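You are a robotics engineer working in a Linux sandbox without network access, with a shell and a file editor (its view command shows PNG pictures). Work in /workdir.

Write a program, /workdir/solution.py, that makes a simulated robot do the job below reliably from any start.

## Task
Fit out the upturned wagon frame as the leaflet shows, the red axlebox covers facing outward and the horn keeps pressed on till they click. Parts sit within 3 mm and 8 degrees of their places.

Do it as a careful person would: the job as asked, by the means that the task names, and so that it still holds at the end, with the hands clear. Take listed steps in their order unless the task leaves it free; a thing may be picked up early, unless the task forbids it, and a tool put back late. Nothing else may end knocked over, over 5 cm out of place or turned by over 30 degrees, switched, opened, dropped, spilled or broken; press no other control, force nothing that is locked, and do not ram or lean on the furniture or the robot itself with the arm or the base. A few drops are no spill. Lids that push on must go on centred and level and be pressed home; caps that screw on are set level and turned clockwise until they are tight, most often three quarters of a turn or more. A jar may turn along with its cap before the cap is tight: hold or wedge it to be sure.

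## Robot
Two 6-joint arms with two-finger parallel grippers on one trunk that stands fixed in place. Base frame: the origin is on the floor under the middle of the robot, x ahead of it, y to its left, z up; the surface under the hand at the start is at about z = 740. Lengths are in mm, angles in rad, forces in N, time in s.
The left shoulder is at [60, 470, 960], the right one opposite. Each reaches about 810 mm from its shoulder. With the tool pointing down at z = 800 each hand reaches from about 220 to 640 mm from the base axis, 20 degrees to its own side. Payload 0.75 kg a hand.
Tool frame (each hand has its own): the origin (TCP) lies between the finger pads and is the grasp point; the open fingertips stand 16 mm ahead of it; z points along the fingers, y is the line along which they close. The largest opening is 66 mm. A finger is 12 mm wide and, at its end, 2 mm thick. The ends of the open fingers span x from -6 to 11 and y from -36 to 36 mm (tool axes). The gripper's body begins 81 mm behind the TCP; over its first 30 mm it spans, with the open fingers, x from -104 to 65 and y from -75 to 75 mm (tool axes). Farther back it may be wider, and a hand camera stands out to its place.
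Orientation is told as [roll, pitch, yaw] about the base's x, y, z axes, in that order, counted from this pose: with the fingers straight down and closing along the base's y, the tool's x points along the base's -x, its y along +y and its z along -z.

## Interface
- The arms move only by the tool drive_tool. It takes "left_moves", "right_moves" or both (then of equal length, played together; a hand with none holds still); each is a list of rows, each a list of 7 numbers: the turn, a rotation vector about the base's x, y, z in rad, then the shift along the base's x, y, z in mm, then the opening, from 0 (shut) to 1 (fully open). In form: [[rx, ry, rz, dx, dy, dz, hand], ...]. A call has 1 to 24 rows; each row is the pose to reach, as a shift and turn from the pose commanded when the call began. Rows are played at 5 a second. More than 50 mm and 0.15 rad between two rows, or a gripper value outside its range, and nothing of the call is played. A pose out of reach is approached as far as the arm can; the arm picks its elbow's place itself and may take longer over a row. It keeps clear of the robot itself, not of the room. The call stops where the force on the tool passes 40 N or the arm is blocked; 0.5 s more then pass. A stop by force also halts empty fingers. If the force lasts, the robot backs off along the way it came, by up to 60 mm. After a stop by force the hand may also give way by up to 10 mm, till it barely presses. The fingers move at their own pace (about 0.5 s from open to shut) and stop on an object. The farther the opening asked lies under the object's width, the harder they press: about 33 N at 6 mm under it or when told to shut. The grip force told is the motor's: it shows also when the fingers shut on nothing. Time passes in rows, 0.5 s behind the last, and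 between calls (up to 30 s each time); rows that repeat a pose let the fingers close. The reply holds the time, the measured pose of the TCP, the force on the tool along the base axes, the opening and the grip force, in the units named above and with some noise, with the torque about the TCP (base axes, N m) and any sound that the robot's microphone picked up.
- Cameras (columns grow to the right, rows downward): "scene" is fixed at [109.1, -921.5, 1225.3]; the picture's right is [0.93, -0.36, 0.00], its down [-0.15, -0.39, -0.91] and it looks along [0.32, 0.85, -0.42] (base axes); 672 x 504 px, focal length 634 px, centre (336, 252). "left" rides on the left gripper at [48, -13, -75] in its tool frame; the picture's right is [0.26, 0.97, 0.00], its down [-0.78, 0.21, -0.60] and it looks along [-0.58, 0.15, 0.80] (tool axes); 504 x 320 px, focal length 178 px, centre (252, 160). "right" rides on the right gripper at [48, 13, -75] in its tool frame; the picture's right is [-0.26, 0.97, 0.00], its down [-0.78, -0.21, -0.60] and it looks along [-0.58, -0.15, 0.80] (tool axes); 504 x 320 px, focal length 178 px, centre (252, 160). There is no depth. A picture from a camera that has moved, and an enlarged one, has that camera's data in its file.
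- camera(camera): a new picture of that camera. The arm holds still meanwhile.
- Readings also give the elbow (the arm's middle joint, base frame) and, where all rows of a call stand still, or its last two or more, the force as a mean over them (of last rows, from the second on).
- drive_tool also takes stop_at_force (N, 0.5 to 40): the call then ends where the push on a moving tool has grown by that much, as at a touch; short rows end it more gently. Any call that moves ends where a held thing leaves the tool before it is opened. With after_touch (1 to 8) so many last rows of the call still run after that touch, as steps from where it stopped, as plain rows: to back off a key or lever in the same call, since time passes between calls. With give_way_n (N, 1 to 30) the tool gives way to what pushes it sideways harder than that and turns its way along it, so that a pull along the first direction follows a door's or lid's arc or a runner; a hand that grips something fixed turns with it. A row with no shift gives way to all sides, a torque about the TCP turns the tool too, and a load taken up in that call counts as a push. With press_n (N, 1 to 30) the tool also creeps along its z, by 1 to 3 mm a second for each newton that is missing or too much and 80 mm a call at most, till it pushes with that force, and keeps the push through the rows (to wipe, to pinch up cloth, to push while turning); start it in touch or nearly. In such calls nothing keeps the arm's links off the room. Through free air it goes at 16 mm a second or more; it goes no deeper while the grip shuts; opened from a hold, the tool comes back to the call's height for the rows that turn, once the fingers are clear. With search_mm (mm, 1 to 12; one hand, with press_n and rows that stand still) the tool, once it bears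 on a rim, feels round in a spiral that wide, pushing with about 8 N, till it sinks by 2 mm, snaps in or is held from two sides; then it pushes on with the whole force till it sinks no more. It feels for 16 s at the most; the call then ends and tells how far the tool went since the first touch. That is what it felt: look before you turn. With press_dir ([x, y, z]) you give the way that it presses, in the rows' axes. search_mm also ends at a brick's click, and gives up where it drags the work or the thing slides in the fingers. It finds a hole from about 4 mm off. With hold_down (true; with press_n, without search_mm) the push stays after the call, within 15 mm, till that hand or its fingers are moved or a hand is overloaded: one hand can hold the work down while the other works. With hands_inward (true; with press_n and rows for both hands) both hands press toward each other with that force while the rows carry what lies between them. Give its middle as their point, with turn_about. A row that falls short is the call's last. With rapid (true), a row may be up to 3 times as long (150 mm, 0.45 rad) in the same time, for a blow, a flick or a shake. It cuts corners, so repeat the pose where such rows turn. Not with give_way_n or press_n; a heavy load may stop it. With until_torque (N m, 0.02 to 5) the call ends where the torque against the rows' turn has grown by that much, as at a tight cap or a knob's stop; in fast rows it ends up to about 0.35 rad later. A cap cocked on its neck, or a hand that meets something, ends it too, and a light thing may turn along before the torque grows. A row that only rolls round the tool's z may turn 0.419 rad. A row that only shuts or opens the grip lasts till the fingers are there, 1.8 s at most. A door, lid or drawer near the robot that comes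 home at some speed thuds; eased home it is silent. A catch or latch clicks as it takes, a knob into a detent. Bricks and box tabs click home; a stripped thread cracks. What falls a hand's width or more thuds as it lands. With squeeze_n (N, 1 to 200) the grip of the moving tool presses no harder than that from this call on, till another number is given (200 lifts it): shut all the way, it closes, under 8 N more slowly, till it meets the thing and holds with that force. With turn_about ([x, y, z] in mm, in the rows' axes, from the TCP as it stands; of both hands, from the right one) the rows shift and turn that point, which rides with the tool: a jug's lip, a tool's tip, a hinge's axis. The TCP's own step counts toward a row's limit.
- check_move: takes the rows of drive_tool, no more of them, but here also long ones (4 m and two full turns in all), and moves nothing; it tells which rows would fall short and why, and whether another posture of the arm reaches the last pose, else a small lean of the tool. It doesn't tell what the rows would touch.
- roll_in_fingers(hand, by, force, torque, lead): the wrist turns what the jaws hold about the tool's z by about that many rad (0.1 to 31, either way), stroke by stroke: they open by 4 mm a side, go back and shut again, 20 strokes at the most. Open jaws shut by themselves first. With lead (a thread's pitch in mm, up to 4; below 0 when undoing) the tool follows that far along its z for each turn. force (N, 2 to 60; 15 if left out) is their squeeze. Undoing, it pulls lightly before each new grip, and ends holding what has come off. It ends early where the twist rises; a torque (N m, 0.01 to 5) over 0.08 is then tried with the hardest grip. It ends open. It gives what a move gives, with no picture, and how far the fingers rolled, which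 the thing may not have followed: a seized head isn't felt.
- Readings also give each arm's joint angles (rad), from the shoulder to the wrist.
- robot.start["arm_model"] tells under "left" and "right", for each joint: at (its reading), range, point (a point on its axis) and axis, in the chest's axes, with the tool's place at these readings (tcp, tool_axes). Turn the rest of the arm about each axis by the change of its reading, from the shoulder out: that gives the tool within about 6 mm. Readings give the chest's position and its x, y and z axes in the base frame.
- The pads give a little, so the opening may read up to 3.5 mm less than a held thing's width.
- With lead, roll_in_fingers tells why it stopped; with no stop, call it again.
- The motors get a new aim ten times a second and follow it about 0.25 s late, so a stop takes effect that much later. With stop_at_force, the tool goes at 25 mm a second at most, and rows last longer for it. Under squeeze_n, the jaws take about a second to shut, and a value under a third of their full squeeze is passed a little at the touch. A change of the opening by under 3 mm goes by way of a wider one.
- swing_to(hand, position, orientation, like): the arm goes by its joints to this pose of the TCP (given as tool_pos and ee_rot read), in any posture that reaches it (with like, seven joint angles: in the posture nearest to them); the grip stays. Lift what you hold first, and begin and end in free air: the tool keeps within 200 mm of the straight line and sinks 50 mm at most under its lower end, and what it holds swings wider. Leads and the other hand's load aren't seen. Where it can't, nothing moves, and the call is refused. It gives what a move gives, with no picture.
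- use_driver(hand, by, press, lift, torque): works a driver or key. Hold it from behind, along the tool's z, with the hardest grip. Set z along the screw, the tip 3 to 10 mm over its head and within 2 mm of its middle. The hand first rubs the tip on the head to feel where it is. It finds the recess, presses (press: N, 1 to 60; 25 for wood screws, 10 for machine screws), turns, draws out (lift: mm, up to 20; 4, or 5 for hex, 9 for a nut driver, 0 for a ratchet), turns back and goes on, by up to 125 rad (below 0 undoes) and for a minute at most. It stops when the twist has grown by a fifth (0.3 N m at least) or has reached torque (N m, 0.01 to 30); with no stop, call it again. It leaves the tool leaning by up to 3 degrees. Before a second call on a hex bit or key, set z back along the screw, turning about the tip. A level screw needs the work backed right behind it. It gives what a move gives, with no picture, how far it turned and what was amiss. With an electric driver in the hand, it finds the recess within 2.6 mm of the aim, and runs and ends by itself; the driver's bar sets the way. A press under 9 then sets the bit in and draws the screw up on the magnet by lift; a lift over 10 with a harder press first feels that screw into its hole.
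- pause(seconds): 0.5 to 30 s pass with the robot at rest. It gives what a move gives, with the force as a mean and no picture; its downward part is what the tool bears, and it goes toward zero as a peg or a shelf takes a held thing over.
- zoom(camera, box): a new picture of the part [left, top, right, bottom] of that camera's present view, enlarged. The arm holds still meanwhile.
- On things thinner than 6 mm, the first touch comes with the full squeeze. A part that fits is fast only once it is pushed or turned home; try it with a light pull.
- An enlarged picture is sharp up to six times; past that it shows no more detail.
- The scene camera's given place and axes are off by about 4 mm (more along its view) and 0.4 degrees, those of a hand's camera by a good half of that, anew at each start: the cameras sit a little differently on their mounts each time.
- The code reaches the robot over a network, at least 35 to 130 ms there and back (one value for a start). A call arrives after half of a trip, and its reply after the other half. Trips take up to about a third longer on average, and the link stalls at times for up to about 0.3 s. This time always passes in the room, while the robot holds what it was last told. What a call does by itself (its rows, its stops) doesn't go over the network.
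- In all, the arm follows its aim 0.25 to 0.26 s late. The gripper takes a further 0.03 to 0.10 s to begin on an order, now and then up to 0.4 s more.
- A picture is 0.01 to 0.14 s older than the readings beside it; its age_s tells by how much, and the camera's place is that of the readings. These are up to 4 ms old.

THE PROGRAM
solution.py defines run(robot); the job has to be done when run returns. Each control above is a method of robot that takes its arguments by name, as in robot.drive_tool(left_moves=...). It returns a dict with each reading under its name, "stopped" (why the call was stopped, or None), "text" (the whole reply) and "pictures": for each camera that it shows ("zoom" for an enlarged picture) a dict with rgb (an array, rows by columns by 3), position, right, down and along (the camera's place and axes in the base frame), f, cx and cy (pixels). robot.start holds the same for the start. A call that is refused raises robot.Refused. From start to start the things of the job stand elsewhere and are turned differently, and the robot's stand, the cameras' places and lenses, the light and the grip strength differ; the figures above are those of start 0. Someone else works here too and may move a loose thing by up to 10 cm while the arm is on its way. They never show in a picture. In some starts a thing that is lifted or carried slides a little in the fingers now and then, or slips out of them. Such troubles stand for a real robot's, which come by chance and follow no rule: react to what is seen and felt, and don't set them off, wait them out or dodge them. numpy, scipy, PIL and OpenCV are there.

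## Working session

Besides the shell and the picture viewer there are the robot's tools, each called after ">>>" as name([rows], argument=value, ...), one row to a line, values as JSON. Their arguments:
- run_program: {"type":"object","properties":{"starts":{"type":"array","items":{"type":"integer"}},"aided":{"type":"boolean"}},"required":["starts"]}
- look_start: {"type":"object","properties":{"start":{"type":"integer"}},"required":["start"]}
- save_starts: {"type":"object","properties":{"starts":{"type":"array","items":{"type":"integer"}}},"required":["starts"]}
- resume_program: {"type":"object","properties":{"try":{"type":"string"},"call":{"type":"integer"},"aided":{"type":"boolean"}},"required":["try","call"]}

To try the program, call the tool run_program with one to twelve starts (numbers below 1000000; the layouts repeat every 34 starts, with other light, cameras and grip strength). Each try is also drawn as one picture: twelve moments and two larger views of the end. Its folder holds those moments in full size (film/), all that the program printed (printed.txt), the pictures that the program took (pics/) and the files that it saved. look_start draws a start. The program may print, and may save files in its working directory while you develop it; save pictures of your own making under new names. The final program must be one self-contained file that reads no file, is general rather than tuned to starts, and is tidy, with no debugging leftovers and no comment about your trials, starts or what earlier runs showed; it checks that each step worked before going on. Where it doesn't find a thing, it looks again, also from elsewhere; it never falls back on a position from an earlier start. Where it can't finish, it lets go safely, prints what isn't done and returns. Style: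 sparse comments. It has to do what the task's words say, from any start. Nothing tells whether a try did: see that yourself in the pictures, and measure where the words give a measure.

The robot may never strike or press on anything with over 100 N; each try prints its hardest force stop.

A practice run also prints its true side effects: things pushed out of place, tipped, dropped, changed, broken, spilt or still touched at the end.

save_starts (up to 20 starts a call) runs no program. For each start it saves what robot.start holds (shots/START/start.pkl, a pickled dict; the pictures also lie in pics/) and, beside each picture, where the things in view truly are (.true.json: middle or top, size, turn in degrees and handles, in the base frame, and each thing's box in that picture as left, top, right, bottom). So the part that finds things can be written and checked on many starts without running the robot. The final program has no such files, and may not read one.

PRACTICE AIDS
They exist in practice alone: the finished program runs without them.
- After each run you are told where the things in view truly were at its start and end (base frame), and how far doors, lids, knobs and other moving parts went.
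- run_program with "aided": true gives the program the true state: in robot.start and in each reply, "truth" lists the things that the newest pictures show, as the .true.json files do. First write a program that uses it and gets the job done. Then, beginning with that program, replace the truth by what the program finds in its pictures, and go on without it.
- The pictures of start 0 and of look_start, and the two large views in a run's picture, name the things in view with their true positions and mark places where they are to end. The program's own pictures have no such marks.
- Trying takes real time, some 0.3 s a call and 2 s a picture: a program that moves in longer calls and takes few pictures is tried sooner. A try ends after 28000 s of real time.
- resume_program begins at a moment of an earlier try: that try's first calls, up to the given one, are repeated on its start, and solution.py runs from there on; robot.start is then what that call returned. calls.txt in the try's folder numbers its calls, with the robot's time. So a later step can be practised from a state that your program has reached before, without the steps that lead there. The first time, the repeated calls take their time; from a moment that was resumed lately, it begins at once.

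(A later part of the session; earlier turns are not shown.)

```bash
cd /workdir; cat src/c_vision.py src/e_calibration.py
```

```text
# ---------------------------------------------------------------- fitting shapes to pictures

def chroma(rgb):
    c = np.log(rgb + 4)
    return c[..., 0] - c[..., 1], c[..., 2] - c[..., 1]


def white_balance(rgb):
    """Gains that give the bench and the boards their usual hues."""
    rgb = cv2.GaussianBlur(np.asarray(rgb, np.float32), (0, 0), 1.0)
    a, b = chroma(rgb)
    bench = (a < 0) & (b < -0.07) & (rgb[..., 1] > 50)
    if bench.sum() < 2000:
        return np.ones(3)
    return np.exp([-0.19 - np.median(a[bench]), 0, -0.19 - np.median(b[bench])])


PAINTS = {
    "green": lambda a, b, v: (a < -0.07) & (b < -0.08) & (b > 1.4 * a - 0.15) & (v > 32),
    "wood": lambda a, b, v: (a > 0.07) & (b < -0.08) & (a - b < 0.7) & (abs(b + 1.15 * a) < 0.13) & (v > 45),
    "red": lambda a, b, v: (a > 0.42) & (a + 1.15 * b > 0.3),
    "bronze": lambda a, b, v: (a > 0) & (b < 0.1 * a - 0.42) & (a + 1.15 * b < 0.3) & (v > 14),
    "blue": lambda a, b, v: (b > 0.12) & (b - a > 0.33) & (v > 18),
    "grey": lambda a, b, v: (abs(a) < 0.13) & (b > -0.06) & (b < 0.27) & (v > 35),
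    "white": lambda a, b, v: (abs(a) < 0.12) & (abs(b) < 0.1) & (v > 140),
    "black": lambda a, b, v: (abs(a) < 0.2) & (b > -0.09) & (b - a < 0.3) & (v < 115) | (v < 30) & (abs(b - a) < 0.4),
}


class View:
    def __init__(self, picture, T=None, fingers=(), gains=1.0):
        self.rgb = np.asarray(picture["rgb"] * gains, np.float32)
        self.f = picture["f"]
        self.centre = np.array([picture["cx"], picture["cy"]]) - 0.5
        self.size = np.array(self.rgb.shape[1::-1])
        self.T = camera_pose(picture) if T is None else T
        self.fingers = fingers
        self.masks, self.gaps = {}, {}

    def seen_from(self, T):
        other = copy.copy(self)
        other.T, other.fingers = T, ()
        return other

    @cached_property
    def smooth(self):
        return cv2.GaussianBlur(self.rgb, (0, 0), 0.7)

    @cached_property
    def hues(self):
        rgb = cv2.GaussianBlur(self.rgb, (0, 0), 1.0)
        return *chroma(rgb), rgb[..., 1]

    @cached_property
    def free(self):
        return ~self.covered(self.fingers, 1.5)

    def covered(self, things, grow=0.0, before=2000.0, step=4):
        """The pixels behind which these things lie, up to some distance."""
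        pixels = np.stack(np.meshgrid(*(np.arange(step / 2, n + step / 2, step) for n in self.size)), -1)
        far = self.eye + before * unit(self.rays(pixels.reshape(-1, 2)))
        mask = np.zeros(len(far), bool)
        for shape, T in things:
            mask |= shape.hides(at(inv(T), self.eye), at(inv(T), far), grow)
        return np.kron(mask.reshape(pixels.shape[:2]), np.ones((step, step), bool))[:self.size[1], :self.size[0]]

    def mask(self, paints):
        if paints not in self.masks:
            self.masks[paints] = np.any([PAINTS[paint](*self.hues) for paint in paints.split()], 0) & self.free
        return self.masks[paints]

    def gap(self, paints):
        """Each pixel's distance from these paints."""
        if paints not in self.gaps:
            self.gaps[paints] = cv2.distanceTransform(np.uint8(~self.mask(paints)), cv2.DIST_L2, 3)
        return self.gaps[paints]

    @property
    def eye(self):
        return self.T[:3, 3]

    def project(self, points):
        c = (points - self.eye) @ self.T[:3, :3]
        return self.centre + self.f * c[..., :2] / np.maximum(c[..., 2:], 1e-3)

    def rays(self, pixels):
        xy = (np.asarray(pixels, float) - self.centre) / self.f
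        return xy @ self.T[:3, :2].T + self.T[:3, 2]

    def on_level(self, pixels, z):
        rays = self.rays(pixels)
        return self.eye + rays * ((z - self.eye[2]) / np.minimum(rays[..., 2:], -1e-3))

    def shows(self, pixels, margin=0):
        return ((pixels >= margin) & (pixels <= self.size - 1 - margin)).all(-1)

    def sees(self, pixels):
        x, y = np.moveaxis(np.clip(pixels + 0.5, 0, self.size - 1).astype(int), -1, 0)
        return self.shows(pixels) & self.free[y, x]


def camera_pose(picture):
    u, _, vt = np.linalg.svd(np.array([picture[k] for k in ("right", "down", "along")]).T)
    return pose(picture["position"], u @ vt)


def sample(image, pixels):
    pixels = np.asarray(pixels, np.float32)
    return cv2.remap(image, pixels[..., 0], pixels[..., 1], cv2.INTER_LINEAR, borderMode=cv2.BORDER_REPLICATE)


def visible_edges(shape, T, view, blockers=(), gap=3.0):
    """Edge points (in the shape's axes) that the view shows, and their normals in the picture."""
    eye = at(inv(T), view.eye)
    i, P = shape.outline(eye)
    u = view.project(at(T, P))
    run = view.project(at(T, P + shape.along[i] * shape.length[i, None])) - u
    keep = np.flatnonzero(view.shows(u, 3) & (shape.rank[i] * gap < norm(run, axis=1)))
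    for other, place, grow in [(*finger, 0.8) for finger in view.fingers] + list(blockers):
        back = inv(place)
        keep = keep[~other.hides(at(back, view.eye), at(back @ T, P[keep]), grow)]
    keep = keep[~shape.hides(eye, P[keep])]
    return P[keep], unit(run[keep]) @ [[0, 1], [-1, 0]]


def find_edges(view, u, normal, reach):
    """The strongest steps of colour across each point: offsets in pixels and weights."""
    s = np.arange(-np.ceil(reach) - 2, np.ceil(reach) + 2.1, 0.5 if reach < 6 else 1.0)
    line = u[:, None] + normal[:, None] * s[:, None]
    side = (normal @ [[0, 1], [-1, 0]])[:, None] * 1.3
    profile = (sample(view.smooth, line - side) + sample(view.smooth, line) + sample(view.smooth, line + side)) / 3
    ds = s[1] - s[0]
    g = norm(profile[:, 2:] - profile[:, :-2], axis=2) / (2 * ds)
    a, b, c = g[:, :-2], g[:, 1:-1], g[:, 2:]
    offset = s[2:-2] + ds * np.clip((a - c) / np.minimum(2 * (a - 2 * b + c), -1e-6), -0.5, 0.5)
    level = 2.0 + 0.04 * profile[:, 2:-2].mean(2)
    weight = np.where((b > a) & (b >= c), b ** 2 / (b ** 2 + (2 * level) ** 2) * (b > 0.6 * level), 0)
    best = np.argsort(-weight, axis=1)[:, :4]
    return np.take_along_axis(offset, best, 1), np.take_along_axis(weight, best, 1)


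def belief(mm, degrees, axes=np.eye(3)):
    """Information matrix of a pose that is known this well along the given axes."""
    A = np.kron(np.eye(2), axes)
    return A @ np.diag(np.r_[np.ones(3) * mm, np.ones(3) * degrees * DEG] ** -2.0) @ A.T


class Fit:
    def __init__(self, T, score=0.0, count=0, info=np.zeros((6, 6))):
        self.T, self.score, self.count, self.info = T, score, count, info


def slopes(view, points, normal):
    """How many pixels the points go along the normals for a millimetre along each axis."""
    c = (points - view.eye) @ view.T[:3, :3]
    depth = -(normal * c[..., :2]).sum(-1, keepdims=True) / c[..., 2:]
    return np.concatenate([normal + 0 * depth, depth], -1) * (view.f / c[..., 2:]) @ view.T[:3, :3].T


def fit(shape, T, views, blockers=(), prior=belief(30, 20), reaches=(8, 4, 2), anchor=None, gap=3.0, slack=0.001):
    """Moves the shape till its edges lie on those of the pictures. The score is the share that does.
    Each picture may be shifted by about slack degrees."""
    anchor = T if anchor is None else anchor
    shifts = np.zeros((len(views), 2))
    stiffness = np.repeat([(slack * DEG * view.f) ** -2 for view in views], 2)
    for reach in reaches:
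        found = []
        for k, view in enumerate(views):
            P, normal = visible_edges(shape, T, view, blockers, gap)
            if len(P) > 3:
                u = view.project(at(T, P)) + shifts[k]
                found.append((k, P, normal, u, *find_edges(view, u, normal, reach)))
        if not found:
            return Fit(T)
        for sigma in np.geomspace(0.6 * reach, max(0.25 * reach, 0.6), 5):
            info, matched = np.diag(np.r_[np.zeros(6), stiffness]), []
            pull = np.r_[prior @ step_to(T, anchor), -stiffness * shifts.ravel()]
            for k, P, normal, u, offset, weight in found:
                W = at(T, P)
                miss = offset - ((views[k].project(W) + shifts[k] - u) * normal).sum(1)[:, None]
                w = weight * np.exp(-0.5 * (miss / sigma) ** 2)
                matched.append((np.minimum(3 * weight, 1) * np.exp(-0.5 * miss ** 2)).max(1))
                w /= w.sum(1, keepdims=True) + 0.15
                d = slopes(views[k], W, normal)
                J = np.c_[d, np.cross(W - T[:3, 3], d), np.kron(np.eye(len(views))[k], normal)]
                info += J.T * w.sum(1) @ J / (2 * sigma) ** 2
                pull += J.T @ (w * miss).sum(1) / (2 * sigma) ** 2
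            step = np.linalg.solve(info + np.pad(prior, (0, shifts.size)), pull)
            T, shifts = moved(T, step[:6]), shifts + step[6:].reshape(-1, 2)
    matched = np.concatenate(matched)
    return Fit(T, matched.mean(), len(matched), info[:6, :6])


AROUND = circle(1, 0, 32)[:, :2]


def extent(view, mask, hidden=None):
    """How far the mask reaches in each direction, and where that is its true end."""
    y, x = np.nonzero(mask)
    if len(x) < 30:
        return np.zeros(len(AROUND)), np.zeros(len(AROUND))
    reach = np.c_[x, y] @ AROUND.T
    shown = np.pad((view.free if hidden is None else ~hidden)[1:-1, 1:-1], 1)
    shown = cv2.erode(np.uint8(shown), np.ones((7, 7)))
    last = reach.argmax(0)
    return reach.max(0) + 0.3, np.float64(shown[y[last], x[last]])


def fit_outline(shape, poses, views, extents, prior, rounds=8):
    """Fits many poses at once to the extents of the shape's masks. Gives them and their mean misses in mm."""
    anchors, poses = poses, poses.copy()
    for scale in np.geomspace(5, 0.3, rounds):
        info = np.tile(prior, (len(poses), 1, 1))
        back = Rotation.from_matrix(anchors[:, :3, :3] @ poses[:, :3, :3].transpose(0, 2, 1)).as_rotvec()
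        pull = np.c_[(anchors - poses)[:, :3, 3], back] @ prior
        arms = shape.hull @ poses[:, :3, :3].transpose(0, 2, 1)
        cost, count = 3.0, 1.0
        for view, (reach, valid) in zip(views, extents):
            reached = view.project(arms + poses[:, None, :3, 3]) @ AROUND.T
            arm = np.take_along_axis(arms, reached.argmax(1)[..., None], 1)
            d = slopes(view, arm + poses[:, None, :3, 3], AROUND)
            miss = (reach - reached.max(1)) / norm(d, axis=2)
            J = np.concatenate([unit(d), np.cross(arm, unit(d))], 2)
            weighted = J.transpose(0, 2, 1) * (valid / (scale ** 2 + miss ** 2))[:, None]
            info, pull = info + weighted @ J, pull + (weighted @ miss[..., None])[..., 0]
            cost, count = cost + np.minimum(abs(miss), 3) @ valid, count + valid.sum()
        step = np.linalg.solve(info, pull[..., None])[..., 0]
        poses[:, :3, :3] = turns(step[:, 3:])[:, :3, :3] @ poses[:, :3, :3]
        poses[:, :3, 3] += step[:, :3]
    return poses, cost / count


def turns(vectors):
    """Poses for many rotation vectors at once."""
    poses = np.tile(np.eye(4), (len(vectors), 1, 1))
    poses[:, :3, :3] = Rotation.from_rotvec(vectors).as_matrix()
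    return poses


def scatter(poses, mm, degrees):
    out = turns(RANDOM.normal(size=(len(poses), 3)) * degrees * DEG) @ poses
    out[:, :3, 3] = poses[:, :3, 3] + RANDOM.normal(size=(len(poses), 3)) * mm
    return out


def strewn(count, middle, extent, yaws=(-np.pi, np.pi)):
    poses = turns(RANDOM.uniform(*yaws, (count, 1)) * Z)
    poses[:, :3, 3] = middle + RANDOM.uniform(-1, 1, (count, 3)) * extent
    return poses


def search(cost, poses, mm, degrees, rounds=12, size=400):
    """Breeds the poses of least cost. Gives the best one and its cost."""
    for k in range(rounds):
        best = poses[np.argsort(cost(poses))[:max(size // (5 + 4 * k), 4)]]
        shrink = 0.78 ** k * RANDOM.uniform(0.3, 1.3, (size, 1))
        poses = np.concatenate([best, scatter(best[np.arange(size) % len(best)], shrink * mm, shrink * degrees)])
    costs = cost(poses)
    return poses[costs.argmin()], costs.min()


def paint_cost(views, marks, mm):
    """How far, on average and as a share of mm, points that should show certain paints are from them."""
    def cost(poses):
        total = np.zeros(len(poses))
        for paints, points in marks.items():
            W = np.einsum("hij,nj->hni", poses[:, :3, :3], points) + poses[:, None, :3, 3]
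            miss, seen = np.full(W.shape[:2], 0.004), np.full(W.shape[:2], 0.01)
            for view in views:
                u = view.project(W)
                shown = view.sees(u)
                gap = sample(view.gap(paints), u) * ((W - view.eye) @ view.T[:3, 2]) / view.f
                miss += shown * np.sqrt(np.clip(gap / mm, 0, 1))
                seen += shown
            total += (miss / seen).mean(1) / len(marks)
        return total
    return cost
# ---------------------------------------------------------------- calibration

TABLE = 740.0


def on_table(x, y, yaw):
    return pose((x, y, TABLE), about_z(yaw))


def fit_told(arm, readings, views):
    """The told places of the camera and of the tool differ by one shift in the room and one on the hand."""
    rows = np.vstack([np.c_[np.eye(3), T[:3, :3]] for T in readings] + [0.15 * np.eye(3, 6)])
    gaps = np.ravel([view.source["position"] - T[:3, 3] for T, view in zip(readings, views)] + [0 * Z])
    both = np.linalg.lstsq(rows, gaps, rcond=None)[0]
    arm.told_shift, arm.told_mount = both[:3], pose(both[3:], arm.told_mount[:3, :3])


def fit_mount(arm, views):
    """Finds where the camera sits on the hand from the outline of the open fingers."""
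    tips = Shape([(at(T, shape.solids[0].corners), "black") for shape, T in fingers_at(np.eye(4), OPEN)])
    tips.round[:] = True
    tips.rank[tips.P[:, 2] < -24] = np.inf
    views = [view.seen_from(arm.told_mount) for view in views]
    prior, home = belief(3, 0.1), np.eye(4)
    starts = [pose(arm.told_mount[:3, :2] @ shift) for shift in itertools.product((-5, 0, 5), repeat=2)]
    best = max((fit(tips, start, views, prior=prior, reaches=(14, 9, 5, 3, 2), anchor=home, gap=5) for start in starts),
               key=lambda f: f.score)
    arm.mount = arm.finger_mount = inv(best.T) @ arm.told_mount
    return best


def fit_offsets(sightings, targets):
    """Sets the joints' offsets so that the sightings (arm, view, target's name, fit) agree on things flat on the table.
    Corrects the targets' poses too, and tells how far off each sighting remains."""
    arms, names = list(dict.fromkeys(s[0] for s in sightings)), list(dict.fromkeys(s[2] for s in sightings))
    floor = np.diag(np.r_[[0.2] * 3, [0.07 * DEG] * 3] ** 2)
    scales = [np.linalg.inv(np.linalg.cholesky(np.linalg.inv(s[3].info + belief(50, 50)) + floor)) for s in sightings]

    def unpack(x):
        for arm, own in zip(arms, x[:8 * len(arms)].reshape(-1, 8)):
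            arm.offsets = own[:6].copy()
            arm.mount = pose(12 * Z, rot([*own[6:], 0])) @ pose(-12 * Z) @ arm.finger_mount
        targets.update({name: on_table(*place) for name, place in zip(names, x[8 * len(arms):].reshape(-1, 3))})

    def misses(x):
        unpack(x)
        out = [scale @ step_to(found.T, view.T @ inv(arm.forward(view.q + arm.offsets) @ arm.mount) @ targets[name])
               for (arm, view, name, found), scale in zip(sightings, scales)]
        return np.r_[np.ravel(out), x[:8 * len(arms)] / np.tile([1, 1, 1, 3, 3, 3, 0.2, 0.2], len(arms)) / DEG]

    start = np.r_[np.ravel([[*arm.offsets, 0, 0] for arm in arms]),
                  np.ravel([[*targets[name][:2, 3], heading(targets[name][:, 0])] for name in names])]
    result = least_squares(misses, start, x_scale="jac", loss="soft_l1", f_scale=2, ftol=1e-4)
    return norm(misses(result.x)[:6 * len(sightings)].reshape(-1, 6), axis=1)
```

```bash
cd /workdir; cat src/f_finding.py; cat exp/log.py; cat exp/e15.py; cat build.py
```

```text
# ---------------------------------------------------------------- finding things

def lattice(x, y, z):
    return box(np.atleast_1d(x), np.atleast_1d(y), np.atleast_1d(z))


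def mirrored(*groups):
    return np.vstack([group * [s, t, 1] for group in groups for s, t in SIGNS])


FRAME_MARKS = {
    "red": mirrored(lattice((115, 123), (12, 45, 75), 34)),
    "wood": mirrored(lattice((40, 70, 98), (12, 38), 6), lattice(12, 36, 6)),
    "grey": mirrored(lattice((15, 50, 105), (62, 70), 22), lattice(27, (15, 40), 15)),
    "green": mirrored(lattice((30, 110), 112, 0), lattice(155, (20, 75), 0)),
}
BOARD_MARKS = {
    "wood": mirrored(lattice((30, 90, 145), 105, 10), lattice(145, (20, 60), 10)),
    "green": mirrored(lattice((30, 90, 145), 118, 5), lattice(158, (20, 60, 105), 5)),
}
LEAFLET_MARKS = {
    "white": np.vstack([lattice(0, np.linspace(-205, 205, 9), (8, 297)),
                        lattice(0, (-205, 205), (60, 120, 180, 240))]) @ rot(29 * DEG * Y).T,
    "green black": np.vstack([lattice(0, np.linspace(-205, 205, 9), (-8, 313)),
                              lattice(0, (-221, 221), (20, 90, 160, 230))]) @ rot(29 * DEG * Y).T,
}


def spot_frame(views, poses, loose=0.0):
    """The frame, by its paints and then by its edges. Loose is for a camera whose pose is not yet known well."""
    T, cost = search(paint_cost(views, FRAME_MARKS, 25), poses, (14, 14, 10 * loose), (3 * loose, 3 * loose, 8))
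    prior = belief((20, 20, 0.5 + 20 * loose), (0.15 + 6 * loose, 0.15 + 6 * loose, 10))
    starts = [T, *scatter(np.array([T] * 3), 3 * np.array([1, 1, loose]), 2 * np.array([loose, loose, 1]))]
    return max((fit(FRAME, start, views, prior=prior, reaches=(8, 5, 3, 2)) for start in starts), key=lambda f: f.score)


def spot_board(views, side):
    poses = strewn(1500, (500, 360 * side, TABLE), (140, 180, 0), (-0.7, 0.7))
    T, cost = search(paint_cost(views, BOARD_MARKS, 40), poses, (12, 12, 0), (0, 0, 5), size=150)
    return T if cost < 0.25 else None


def spot_leaflet(views):
    poses = strewn(1500, (700, 0, TABLE), (130, 300, 0), (-0.7, 0.7))
    T, cost = search(paint_cost(views, LEAFLET_MARKS, 60), poses, (15, 15, 0), (0, 0, 5), size=150)
    return T if cost < 0.3 else None


def table_grid(height, lift, step=3.0):
    cells = np.stack(np.meshgrid(np.arange(220, 860, step), np.arange(-700, 700, step), [0.0]), -1)[:, :, 0]
    cells[..., 2] = height(cells) + lift
    return cells


def vote(views, cells, masks):
    """For a grid of points, the share of the views in whose masks they lie. The last mask tells what a view shows."""
    votes = 0
    for view in views:
        u = view.project(cells)
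        steep = (view.eye - cells)[..., 2] > 0.55 * norm(view.eye - cells, axis=2)
        votes += sample(np.float32(masks(view)), u) * (view.shows(u) & steep)[..., None]
    return votes[..., :-1] / (votes[..., -1:] + 0.3)


def spot_wheelsets(views, bench):
    """Wheelsets that stand on their wheels: a steel bar between two red discs."""
    def masks(view):
        shown = view.free & ~view.covered(bench.wagon() + [(LEAFLET, bench.leaflet)], 2.0)
        return np.dstack([view.mask("grey white"), view.mask("red"), shown]) & shown[..., None]

    cells = table_grid(bench.height, 31)
    steel, red = cv2.split(cv2.GaussianBlur(vote(views, cells, masks), (0, 0), 0.7))
    middles = cells[(steel > 0.25) & (bench.inside(cells) > 10)]
    yaws = np.arange(0, 180, 6) * DEG

    def along(votes, x, y):
        offsets = np.vstack([lattice(x, y, 0) @ about_z(yaw).T for yaw in yaws])
        u = (middles[:, None, :2] + offsets[:, :2] - cells[0, 0, :2]) / 3
        return sample(votes, u).reshape(len(middles), len(yaws), -1).mean(2)

    found = []
    if len(middles):
        discs = np.minimum(*(along(red, x, (-19, -12, 12, 19)) for x in (-46, 46)))
        scores = (along(steel, range(-30, 31, 10), 0) - along(steel, (-15, 0, 15), (-18, 18))) * np.sqrt(discs)
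        while scores.max() > 0.17:
            i, k = np.unravel_index(scores.argmax(), scores.shape)
            found.append(pose(middles[i], about_z(yaws[k]) @ rot(90 * DEG * Y)))
            scores[norm(middles - middles[i], axis=1) < 45] = 0
    return found


FAMILIES = (("spring",), ("axlebox",), ("keep", "cylinder", "buffer"))


def families(view, wooden, ignored, grow=3.0):
    """The pixels that look like each family of parts, and last those that could show one."""
    a, b, _ = view.hues
    wood, redness = view.mask("wood"), a + 0.85 * b
    usual = np.median(redness[wood]) if wood.mean() > 0.15 else 0.03
    shiny = (redness > usual + 0.045) & (a > 0.2) & (b < -0.12) | wood & ~view.covered(wooden, 4.0)
    masks = np.dstack([view.mask("blue"), view.mask("bronze") | shiny, view.mask("black grey white"), view.free])
    return masks & (view.free & ~view.covered(ignored, grow))[..., None]


def blob(view, mask, point, radius):
    """The part of the mask that hangs together near the point."""
    middle = view.project(point)
    scale = norm(view.project(point + view.T[:3, 0]) - middle)
    y, x = np.indices(mask.shape)
    away = np.hypot(x - middle[0], y - middle[1]) / scale
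    mask = cv2.morphologyEx(np.uint8(mask), cv2.MORPH_OPEN, np.ones((3, 3))) > 0
    joined = cv2.dilate(np.uint8(mask), np.ones((int(2.5 * scale) + 1,) * 2))
    _, labels = cv2.connectedComponents(joined)
    weights = np.bincount(labels[mask], np.exp(-(away[mask] / radius) ** 2), 1)
    return mask & (labels == weights.argmax()) & (weights.max() > 4 * scale ** 2)


def likeness(kind, T):
    """Numbers that are equal for poses in which a part looks the same."""
    x, y, z = T[:3, :3].T
    either = {"spring": z, "wheelset": z, "keep": x}.get(kind, 0 * z)
    return np.r_[np.outer(either, either).ravel(), z * (kind not in ("spring", "wheelset")), y * (kind == "axlebox")]


def distinct(kind, poses, apart):
    marks, kept = np.array([likeness(kind, T) for T in poses]), []
    for i in range(len(poses)):
        if (norm(marks[kept] - marks[i], axis=1) > apart).all():
            kept.append(i)
    return kept


SILHOUETTES = dict(SHAPES, buffer=Shape([(solid.corners, solid.paint) for solid in SHAPES["buffer"].solids[:4]]))
CUBE = Rotation.create_group("O").as_matrix()
RESTING = {kind: poses[distinct(kind, poses, 0.1)] for kind in SHAPES
           for poses in [np.array([pose(-(SHAPES[kind].hull @ R[2]).min() * Z, about_z(a * DEG) @ R)
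                                   for R in CUBE for a in (0, 22.5, 45, 67.5)])]}


def cover_agrees(T, views):
    """From -1 to 1: whether the red in the pictures is where this pose of an axlebox has its cover."""
    cover, hits, total = SHAPES["axlebox"].solids[2], 0, 30
    for view in views:
        y, x = np.nonzero(view.mask("red")[::2, ::2])
        eye, rays = at(inv(T), view.eye), view.rays(2 * np.c_[x, y]) @ T[:3, :3]
        near = rays[norm(np.cross(unit(rays), eye), axis=1) < 17]
        hits += 2 * np.isfinite(cover.entry(eye, near, 0.7)).sum() - len(near)
        total += len(near)
    return hits / total


def bolts_agree(T, views):
    """From -1 to 1: whether the pictures are busy where this pose of a keep has its bolts, and on no other face."""
    def busy(place, facing):
        votes = []
        for view, side in itertools.product(views, (1, -1)):
            rim, eye = lathe((2.2, 8.2), (2.9, 7.5), n=16) + side * 14.4 * X, at(inv(place), view.eye)
            u = view.project(at(place, rim))
            shown = view.sees(u) & (SHAPES["keep"].solids[0].entry(eye, rim - eye) > 1)
            if shown.mean() > 0.5 and unit(eye)[2] > facing:
                patch = np.log(sample(view.smooth, u[shown, None] + 2 * AROUND[::4]).mean(2) + 12)
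                votes.append(np.clip(np.quantile(np.ptp(patch, axis=1), 0.4) / 0.1 - 1, -1, 1))
        return np.sum(votes) / (len(votes) + 1)

    return max(busy(T, -1) - max(0, *(busy(T @ pose(R=rot(a * DEG * X)), 0.6) for a in (90, 180, 270))), -1)


def agreement(kind, T, views):
    check = {"axlebox": cover_agrees, "keep": bolts_agree}.get(kind)
    return check(T, views) if check else 0.8


def silhouette(view, family, point, bench, others):
    """The extent of the part near the point."""
    masks = families(view, bench.wooden(), others, 1.0)
    mask, shown = masks[..., family], masks[..., 3]
    if family == 1:
        mask = mask | view.mask("red")
    if family == 2:
        light = view.hues[2]
        tops = view.covered([(BOARD_TOP, T) for T in bench.boards.values()])
        for ground, paint in ((tops, "wood"), (~tops, "green")):
            if view.mask(paint).mean() > 0.05:
                mask = mask | ground & (light < 0.5 * np.median(light[view.mask(paint)]))
        pixels = np.indices(view.size).T
        shown = shown & (bench.inside(view.on_level(pixels, TABLE)) > 3)
        shown &= tops | ~view.covered(bench.wooden(), 1.5) | masks[..., 2] & (light > 40)
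    return extent(view, blob(view, mask & shown, point, 12), ~shown)


def locate(kinds, views, point, bench, others):
    """The kind and pose of the part that the views show near the point, and a score."""
    family = next(i for i, members in enumerate(FAMILIES) if kinds[0] in members)
    extents = [silhouette(view, family, point, bench, others) for view in views]
    if min(valid.mean() for _, valid in extents) < 0.3:
        return None, Fit(pose(point))
    options = []
    for kind in kinds:
        poses = RESTING[kind].copy()
        poses[:, :3, 3] += [*point[:2], bench.height(point)]
        poses, misses = fit_outline(SILHOUETTES[kind], poses, views, extents, belief((15, 15, 5), 12))
        order = np.argsort(misses)
        own = [(misses[i] + 0.3 * (0.8 - agreement(kind, poses[i], views)), kind, poses[i])
               for i in order[distinct(kind, poses[order], 0.25)][:20]]
        options += sorted(own, key=lambda option: option[0])[:max(8 // len(kinds), 4)]
    options.sort(key=lambda option: option[0])
    if family == 0:
        return "spring", Fit(options[0][2], 1 - 0.7 * options[0][0])
    results, blockers = [], [(*other, 0.5) for other in others]
    for miss, kind, T in options:
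        if miss < options[0][0] + 0.5 or max(found.score for _, found in results) < 0.55:
            results.append((kind, fit(SHAPES[kind], T, views, blockers, reaches=(14, 9, 6, 4, 2), slack=0.2, gap=4)))
    kind, best = max(results, key=lambda result: result[1].score)
    if kind == "keep":
        results = [(kind, fit(SHAPES[kind], best.T @ pose(R=rot(a * DEG * X)), views, blockers, reaches=(4, 2), slack=0.2))
                   for a in (0, 90, 180, 270)]
    for kind, found in results:
        found.score += 0.25 * (agreement(kind, found.T, views) - 0.8) - 0.08 * (found.T[2, 2] < -0.7)
    locate.results = results
    return max(results, key=lambda result: result[1].score)


def refit_spring(T, view, others, prior):
    """The score is the overlap of the spring's shape with the blue patch."""
    hidden = view.covered([*view.fingers, *others], 0.4, norm(T[:3, 3] - view.eye) + 6, step=2)
    mask = blob(view, PAINTS["blue"](*view.hues) & ~hidden, T[:3, 3], 9)
    if not mask.any():
        return Fit(T)
    T = fit_outline(SHAPES["spring"], T[None], [view], [extent(view, mask, hidden)], 4 * prior)[0][0]
    patch = cv2.fillConvexPoly(np.uint8(mask), cv2.convexHull(cv2.findNonZero(np.uint8(mask))), 1)[~hidden] > 0
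    shape = view.covered([(SHAPES["spring"], T)], step=2)[~hidden]
    return Fit(T, ((patch & shape).sum() / (patch | shape).sum()) ** 2)


def refit(kind, T, views, others, prior, slack=0.001):
    """A part that should be near this pose; it is looked for farther around if it isn't."""
    if kind == "spring":
        return refit_spring(T, views[-1], others, prior)
    spread = np.diag(np.linalg.inv(prior)) ** 0.5
    blockers = [(*other, 0.2) for other in others]
    scale = max(view.f / norm(T[:3, 3] - view.eye) for view in views)
    reaches = np.geomspace(max(3 * scale, 6), 2, 4)
    best = Fit(T)
    for start in [T, *scatter(np.array([T] * 12), 1.5 * spread[:3], 1.5 * spread[3:] / DEG)]:
        found = fit(SHAPES[kind], start, views, blockers, prior, reaches, anchor=T, slack=slack)
        best = max(best, found, key=lambda f: f.score)
        if best.score > 0.66:
            break
    return best


def clues(views, bench):
    """A grid over the table, and how strongly the views show each family of parts there."""
    cells, ignored = table_grid(bench.height, 8), bench.wagon() + bench.loose() + [(LEAFLET, bench.leaflet)]
    votes = vote(views, cells, lambda view: families(view, bench.wooden(), ignored)) * np.float32([2.2, 1.3, 1])
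    votes[bench.inside(cells) < 0] = 0
    votes[bench.inside(cells) < 12, 2] = 0
    return cells, cv2.GaussianBlur(votes, (0, 0), 1.7)


def table_outline(views):
    """The sides of the table top, as lines."""
    cells = np.stack(np.meshgrid(np.arange(150, 950, 4.0), np.arange(-800, 800, 4.0), [TABLE]), -1)[:, :, 0]
    votes = np.zeros(cells.shape[:2])
    for view in views:
        u = view.project(cells)
        votes += sample(np.float32(2.0 * view.mask("green") - view.free), u) * view.shows(u)
    blobs, _ = ndimage.label(ndimage.binary_opening(votes > 0, iterations=1))
    sizes = np.bincount(blobs.ravel())
    return ConvexHull(cells[(blobs > 0) & (sizes[blobs] > 300)][:, :2]).equations
import pickle, time, traceback
np.set_printoptions(precision=2,suppress=True,linewidth=170)
LOG=[]
class Logged:
    def __init__(s,robot):
        s.r=robot; s.start=robot.start; s.Refused=robot.Refused; s.n=0; s.last=dict(robot.start); s.truth=robot.start.get('truth')
        LOG.append(dict(n=0,name='start',args={},rep={k:v for k,v in robot.start.items() if k!='pictures'}))
    def __getattr__(s,name):
        def call(**a):
            t=time.time(); s.n+=1
            r=getattr(s.r,name)(**a)
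            if 'left_tool_pos' in r or 'right_tool_pos' in r: s.last={**s.last,**r}
            if r.get('truth'): s.truth=r['truth']
            LOG.append(dict(n=s.n,name=name,args=a,dt=time.time()-t,rep={k:v for k,v in r.items() if k!='pictures'},last={k:v for k,v in s.last.items() if k not in('pictures','arm_model','truth','text')},pics={c:{k:v for k,v in p.items() if k!='rgb'} for c,p in r.get('pictures',{}).items()}))
            return r
        return call
def run(robot):
    try: main(Logged(robot))
    finally: pickle.dump(LOG,open('log.pkl','wb'))
_look=Arm.look
def look(self,*a,**k):
    v=_look(self,*a,**k)
    LOG[-1].update(arm=self.name,q=v.q,cam=v.T,tool=self.T,width=self.width,gains=self.gains,tag=TAG[0],stack=[f.name for f in traceback.extract_stack()[-5:-1]])
    return v
Arm.look=look
TAG=[None]
R_=[None]
def trace(*a):
    r=R_[0]; f=lambda x:'%.2f'%x if isinstance(x,(float,np.floating)) else '['+' '.join('%.1f'%y for y in x)+']' if isinstance(x,np.ndarray) else str(x)
    s='%d %.0fs '%(r.n,r.last['time_s'])+' '.join(map(f,a))
    open('trace.txt','a').write(s+'\n')
    if LOUD[0]: print(s)
LOUD=[False]
def run(robot):
    R_[0]=Logged(robot)
    try: main(R_[0])
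    finally: pickle.dump(LOG,open('log.pkl','wb')); print('cpu %.0f'%time.process_time())
def save(J,name):
    B=J.bench
    pickle.dump(dict(n=J.robot.n,start=getattr(J,'start0',J.robot.start),arms=[{k:(v if k!='load' else v and (v.kind,v.T)) for k,v in A.__dict__.items() if k not in('robot','reply')} for A in J.arms],
        bench={**B.__dict__,'parts':[{k:v for k,v in p.__dict__.items() if k!='shape'} for p in B.parts]}),open(name+'.pkl','wb'))
    trace('saved',name)
def restore(cls,r,fn):
    S=pickle.load(open('/workdir/runs/'+fn+'.pkl','rb')); now=r.start; r.start=S['start']; J=cls(r); J.start0=S['start']; r.n=S['n']
    for A,d in zip(J.arms,S['arms']):
        A.__dict__.update(d); A.load=A.load and Part(*A.load)
    J.bench.__dict__.update(S['bench']); P=[]
    for d in J.bench.parts: P.append(Part(d['kind'],d['T'])); P[-1].__dict__.update(d)
    J.bench.parts=P
    return J
def tr(r,name):
    t=r.truth; t=t['things'] if isinstance(t,dict) else t
    F=[x for x in t if x['name']=='wagon frame'][0]; T=on_table(*F['centre'][:2],F['yaw']*DEG)
    print('  TRUE',F['centre'],F['yaw'],[(at(inv(T),x['centre']).round(1).tolist(),x['tilt'],x['foot_top_z']) for x in t if name in x['name'] and norm(at(inv(T),x['centre']))<170])
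heard=lambda A:[(k,v) for k,v in A.reply.items() if k not in('text','truth','pictures','stopped','time_s') and not k.startswith(('left','right','chest'))] or ''
def choose(J,A,kind):
    B=J.bench
    i=min(range(len(PLACES[kind])),key=lambda i:norm((B.frame@PLACES[kind][i])[:3,3]-A.shoulder)); place=PLACES[kind][i]
    plans=[plan_move(A,p,B.frame@place@SYMMETRIES[kind],B) for p in B.parts if p.kind==kind]; plan=min(plans,key=lambda p:p.cost)
    print(kind,np.round([p.cost for p in plans],1),'tilts %.0f %.0f'%(angle(plan.pick.T[:3,2],-Z)/DEG,angle(plan.put.T[:3,2],-Z)/DEG))
    return i,place,plan
def main(r):
    J=restore(Handler,r,'023_start9/S'); B=J.bench; A=J.arms[0]; kind='buffer'
    for i in sorted(range(4),key=lambda i:norm((B.frame@PLACES[kind][i])[:3,3]-A.shoulder))[1::-1]:
        place=PLACES[kind][i]; plan=min([plan_move(A,p,B.frame@place@SYMMETRIES[kind],B) for p in B.parts if p.kind==kind],key=lambda p:p.cost)
        print(plan.cost,'tilts %.0f %.0f'%(angle(plan.pick.T[:3,2],-Z)/DEG,angle(plan.put.T[:3,2],-Z)/DEG))
        J.pick(plan); way=-(B.frame@place)[:3,2]; R=B.frame[:3,:3]
        J.go(A,shifted(plan.put.T,-33*way+10*Z)); goal=J.line_up(A,place,plan.put.T,way); print(((A.T-goal)[:3,3]@R).round(1))
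        for k in range(9):
            A.creep(shifted(goal,10*way),way,.4,3); print(((A.T-goal)[:3,3]@R).round(1),-(A.force@way).round(),heard(A),end='')
        A.look(); tr(r,kind); A.jaws(30); A.load=None; A.line(shifted(A.T,45*Z),10); A.look_at(at(B.frame,place[:3,3]),70); tr(r,kind); B.fitted.add((kind,i))
import sys,glob
src=[open(f).read().rstrip()+'\n' for f in sorted(glob.glob('/workdir/src/*.py'))]
src+=[open(f).read() for f in sys.argv[1:]]
open('/workdir/solution.py','w').write('\n\n'.join(src))
```

```bash
cd /workdir; ls runs | head -80; ls exp; for d in runs/007* runs/008* runs/009*; do echo == $d; head -c 2500 $d/printed.txt; done; cat exp/e12.py; cat tools/layouts.py | head -60
```

```text
002_start0
003_start0
004_start2
004_start5
004_start8
005_start13
005_start8
006_start1
006_start6
007_start10
007_start13
008_start5
009_start6
010_start6
011_start6
012_start5
013_start5
014_start6
015_start10
016_start10
017_start0
017_start1
017_start10
017_start14
017_start15
017_start2
017_start3
017_start4
017_start5
017_start7
017_start8
017_start9
018_start0
018_start10
018_start15
018_start2
018_start8
019_start0
019_start15
019_start9
020_start9
021_start9
022_start9
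023_start9
024_start9
025_start9
026_start9
base.py
e1.py
e10.py
e11.py
e12.py
e13.py
e14.py
e15.py
e2.py
e3.py
e4.py
e5.py
e6.py
e7.py
e8.py
e9.py
log.py
== runs/007_start10
2 /workdir/runs/007_start10
(0, 0, 100) [-1.03 -1.3   0.9 ] False 6 [ 0.27 -0.7   1.9 ] [-0.23 -0.11  0.12]
(0, 0, 70) [1.77 0.5  5.2 ] False 6 [ 1.47 -0.7   3.7 ] [-0.3  -0.39  0.29]
(2, 0, 70) [1.37 0.2  2.8 ] False 6 [-0.33 -0.7   1.9 ] [-0.01 -0.29  0.01]
(2, -2, 70) [-1.33 -0.4   2.5 ] False 6 [-0.63  0.7   0.  ] [ 0.12  0.28 -0.11]
(1, -1, 71) [ 1.07 -0.3   2.4 ] False 6 [ 0.97 -0.9   4.  ] [-0.3  -0.39 -0.11]
(0, 0, 60) [ 1.67 -0.9   2.5 ] False 6 [ 0.27  0.4  -1.2 ] [ 0.11 -0.23 -0.11]
(0, 0, 40) [ 1.37 -0.7   3.  ] True 3 [ 0.27 -0.1   0.2 ] [-0.06 -0.17  0.18]
29.9 [-12.6   6.9  10.3]
Traceback (most recent call last):
  File "solution.py", line 603, in run
    try: main(Logged(robot))
         ~~~~^^^^^^^^^^^^^^^
  File "solution.py", line 620, in main
    g=moved(G,np.array([-130,-30,3,0,0,35*DEG]));L.line(g,8,2);print(step_to(L.T,g),L.force,L.width);L.look()
                                                 ~~~~~~^^^^^^^
  File "solution.py", line 538, in line
    self.follow([moved(start, step * (i + 1) / n) for i in range(n)], hold, **options)
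    ~~~~~~~~~~~^^^^^^^^^^^^^^^^^^^^^^^^^^^^^^^^^^^^^^^^^^^^^^^^^^^^^^^^^^^^^^^^^^^^^^^
  File "solution.py", line 532, in follow
    self.play(aims + aims[-1:] * hold, **options)
    ~~~~~~~~~^^^^^^^^^^^^^^^^^^^^^^^^^^^^^^^^^^^^
  File "solution.py", line 514, in play
    raise Trouble(f"{self.name} arm stopped: {self.reply['stopped']}")
<run_path>.Trouble: left arm stopped: stopped in row 7 (left hand): the held thing left the tool; the commanded pose is now the measured one
== runs/007_start13
2 /workdir/runs/007_start13
(0, 0, 100) [-0.97 -1.9   3.3 ] True 4 [ 0.03 -0.2   0.4 ] [-0.11 -0.12  0.14]
(0, 0, 70) [ 0.63 -0.9   3.  ] True 3 [ 0.23 -0.2   0.1 ] [ 0.   -0.11  0.08]
(2, 0, 70) [1.13 0.4  2.7 ] False 6 [-0.37 -0.2  -2.3 ] [ 0.   -0.17 -0.09]
(2, -2, 70) [-0.77 -1.9   3.6 ] False 6 [ 1.23 -0.5   4.1 ] [-0.17 -0.17  0.2 ]
(1, -1, 71) [0.43 0.1  2.2 ] False 6 [-0.17  0.2   0.2 ] [-0.   -0.    0.03]
(0, 0, 60) [ 1.83 -1.4   3.  ] False 6 [-0.37 -0.1   0.9 ] [-0.    0.23  0.03]
(0, 0, 40) [ 1.53 -1.2   4.  ] False 6 [-0.87  1.5  -2.1 ] [ 0.28  0.23 -0.09]
12.2 [ 3.3 -4.2  5.5]
[ 1.83 -1.8   8.3  -0.01 -0.01  0.01] [ 12.4 -14.5 -14.8] 11.9
[ 3.63 -3.8  14.4  -0.02 -0.02  0.02] [  6.3  -8.3 -18.6] 11.9
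== runs/008_start5
== runs/009_start6
Traceback (most recent call last):
  File "solution.py", line 613, in run
    try: main(Logged(robot))
         ~~~~^^^^^^^^^^^^^^^
  File "solution.py", line 624, in main
    A.line(shifted(g,40*Z),35);A.line(g);E0.append(step_to(A.T,g)[:3])
                               ~~~~~~^^^
  File "solution.py", line 535, in line
    self.follow([moved(start, step * (i + 1) / n) for i in range(n)], **options)
    ~~~~~~~~~~~^^^^^^^^^^^^^^^^^^^^^^^^^^^^^^^^^^^^^^^^^^^^^^^^^^^^^^^^^^^^^^^^^
  File "solution.py", line 529, in follow
    self.play([q + self.lead(q, np.clip((q - p) / 0.001, -1, 1)) for p, q in zip(qs, qs[1:])], **options)
    ~~~~~~~~~^^^^^^^^^^^^^^^^^^^^^^^^^^^^^^^^^^^^^^^^^^^^^^^^^^^^^^^^^^^^^^^^^^^^^^^^^^^^^^^^^^^^^^^^^^^^
  File "solution.py", line 512, in play
    self.note(self.robot.drive_tool(**{self.name + "_moves": rows}, **options))
              ~~~~~~~~~~~~~~~~~~~~~^^^^^^^^^^^^^^^^^^^^^^^^^^^^^^^^^^^^^^^^^^^
  File "solution.py", line 606, in call
    r=getattr(s.r,name)(**a)
Refused: row 1 steps farther than a row can; nothing moved
def tr(r,name):
    t=r.truth; t=t['things'] if isinstance(t,dict) else t
    F=[x for x in t if x['name']=='wagon frame'][0]; T=on_table(*F['centre'][:2],F['yaw']*DEG)
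    print('  TRUE',F['centre'],F['yaw'],[(at(inv(T),x['centre']).round(1).tolist(),x['tilt'],x['foot_top_z']) for x in t if name in x['name'] and norm(at(inv(T),x['centre']))<170])
heard=lambda A:[(k,v) for k,v in A.reply.items() if k not in('text','truth','pictures','stopped','time_s') and not k.startswith(('left','right','chest'))] or ''
def choose(J,A,kind):
    B=J.bench
    i=min(range(len(PLACES[kind])),key=lambda i:norm((B.frame@PLACES[kind][i])[:3,3]-A.shoulder)); place=PLACES[kind][i]
    plans=[plan_move(A,p,B.frame@place@SYMMETRIES[kind],B) for p in B.parts if p.kind==kind]; plan=min(plans,key=lambda p:p.cost)
    print(kind,np.round([p.cost for p in plans],1),'tilts %.0f %.0f'%(angle(plan.pick.T[:3,2],-Z)/DEG,angle(plan.put.T[:3,2],-Z)/DEG))
    return i,place,plan
def main(r):
    J=restore(Handler,r,'023_start9/S'); B=J.bench; A=J.arms[1]
    for kind in ('spring','axlebox','keep'):
        i,place,plan=choose(J,A,kind)
        J.pick(plan)
        J.go(A,shifted(plan.put.T,HOVER[kind]*Z))
        goal=J.line_up(A,place,plan.put.T,ENTRY[kind]+2)
        for h in np.arange(ENTRY[kind]-1,-3,-3.)[:(12 if kind!='keep' else 1)]:
            A.sink(goal,max(h,(A.T-goal)[2,3]-4)); print((A.T-goal)[:3,3].round(1),A.force[2],heard(A),end='')
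        for k in range(8*(kind=='keep')):
            A.nudge(-2.5*Z); print((A.T-goal)[:3,3].round(1),A.force[2],heard(A),end='')
            if A.force[2]>30: break
        print()
        A.look_at(at(B.frame,place[:3,3]),70); tr(r,kind)
        A.jaws(plan.put.opening); A.load=None; A.line(shifted(A.T,45*Z),10); v=[A.look(),A.look_at(at(B.frame,place[:3,3]),70)]; tr(r,kind)
        F=J.check_frame(A,v); f=refit(kind,F@place,v[1:],[(FRAME,F)],belief(2,3)); print('seen',f.score,(inv(F)@f.T)[:3,3]); B.fitted.add((kind,i))
    save(J,'S2'); print(r.n)
    A=J.arms[0]; kind='buffer'; i,place,plan=choose(J,A,kind); J.pick(plan); out=(B.frame@place)[:3,2]
    J.go(A,shifted(plan.put.T,22*out+14*Z)); goal=J.aim(A,place,plan.put.T); save(J,'S3'); print(r.n)
    A.line(shifted(goal,30*out),5); A.line(shifted(goal,19*out),2); goal=J.aim(A,place,A.T); R=B.frame[:3,:3]
    print((A.T-goal)[:3,3]@R)
    for k in range(8):
        A.nudge(-3*out); print(((A.T-goal)[:3,3]@R).round(1),(A.force@out).round(),heard(A),end='')
    A.look(); tr(r,kind); A.jaws(30); A.load=None; A.line(shifted(A.T,45*Z),10); A.look_at(at(B.frame,place[:3,3]),70); tr(r,kind)
exec(open('/workdir/tools/dev.py').read())
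ims=[]
for n in map(int,sys.argv[1:]):
    st=pickle.load(open(f'shots/{n}/start.pkl','rb'))
    v=View(st['pictures']['scene'])
    s=2.6
    xs=np.arange(850,200,-s);ys=np.arange(620,-620,-s)
    G=np.stack([*np.meshgrid(xs,ys,indexing='ij'),np.full((len(xs),len(ys)),745.)],-1)
    u=v.project(G); im=sample(v.rgb,u)*v.shows(u)[...,None]; im=np.ascontiguousarray(im[:,:,::-1].astype(np.uint8))
    px=lambda p:(int((620-p[1])/s),int((850-p[0])/s))
    for y in(470,-470): cv2.circle(im,px((60,y)),int(590/s),(255,255,255),1)
    seen=set()
    for c in('scene','left','right'):
        for t in json.load(open(f'shots/{n}/pics/000_{c}.true.json'))['things']:
            col={'wagon frame':(0,0,255),'axle spring':(255,150,0),'axlebox':(0,165,255),'buffer':(255,0,255),'wheelset':(255,255,0)}.get(t['name'],(0,255,255))
            if t['name']=='wagon frame':
                T=pose(t['centre'],rot(t['yaw']*DEG*Z));cv2.polylines(im,[np.array([px(p) for p in at(T,[(125,78,0),(125,-78,0),(-125,-78,0),(-125,78,0)])])],True,col)
            else: cv2.circle(im,px(t['centre']),4,col,1)
    cv2.putText(im,str(n),(4,16),0,.6,(255,255,255),2); ims.append(im)
grid('lay.png',ims,4)
```

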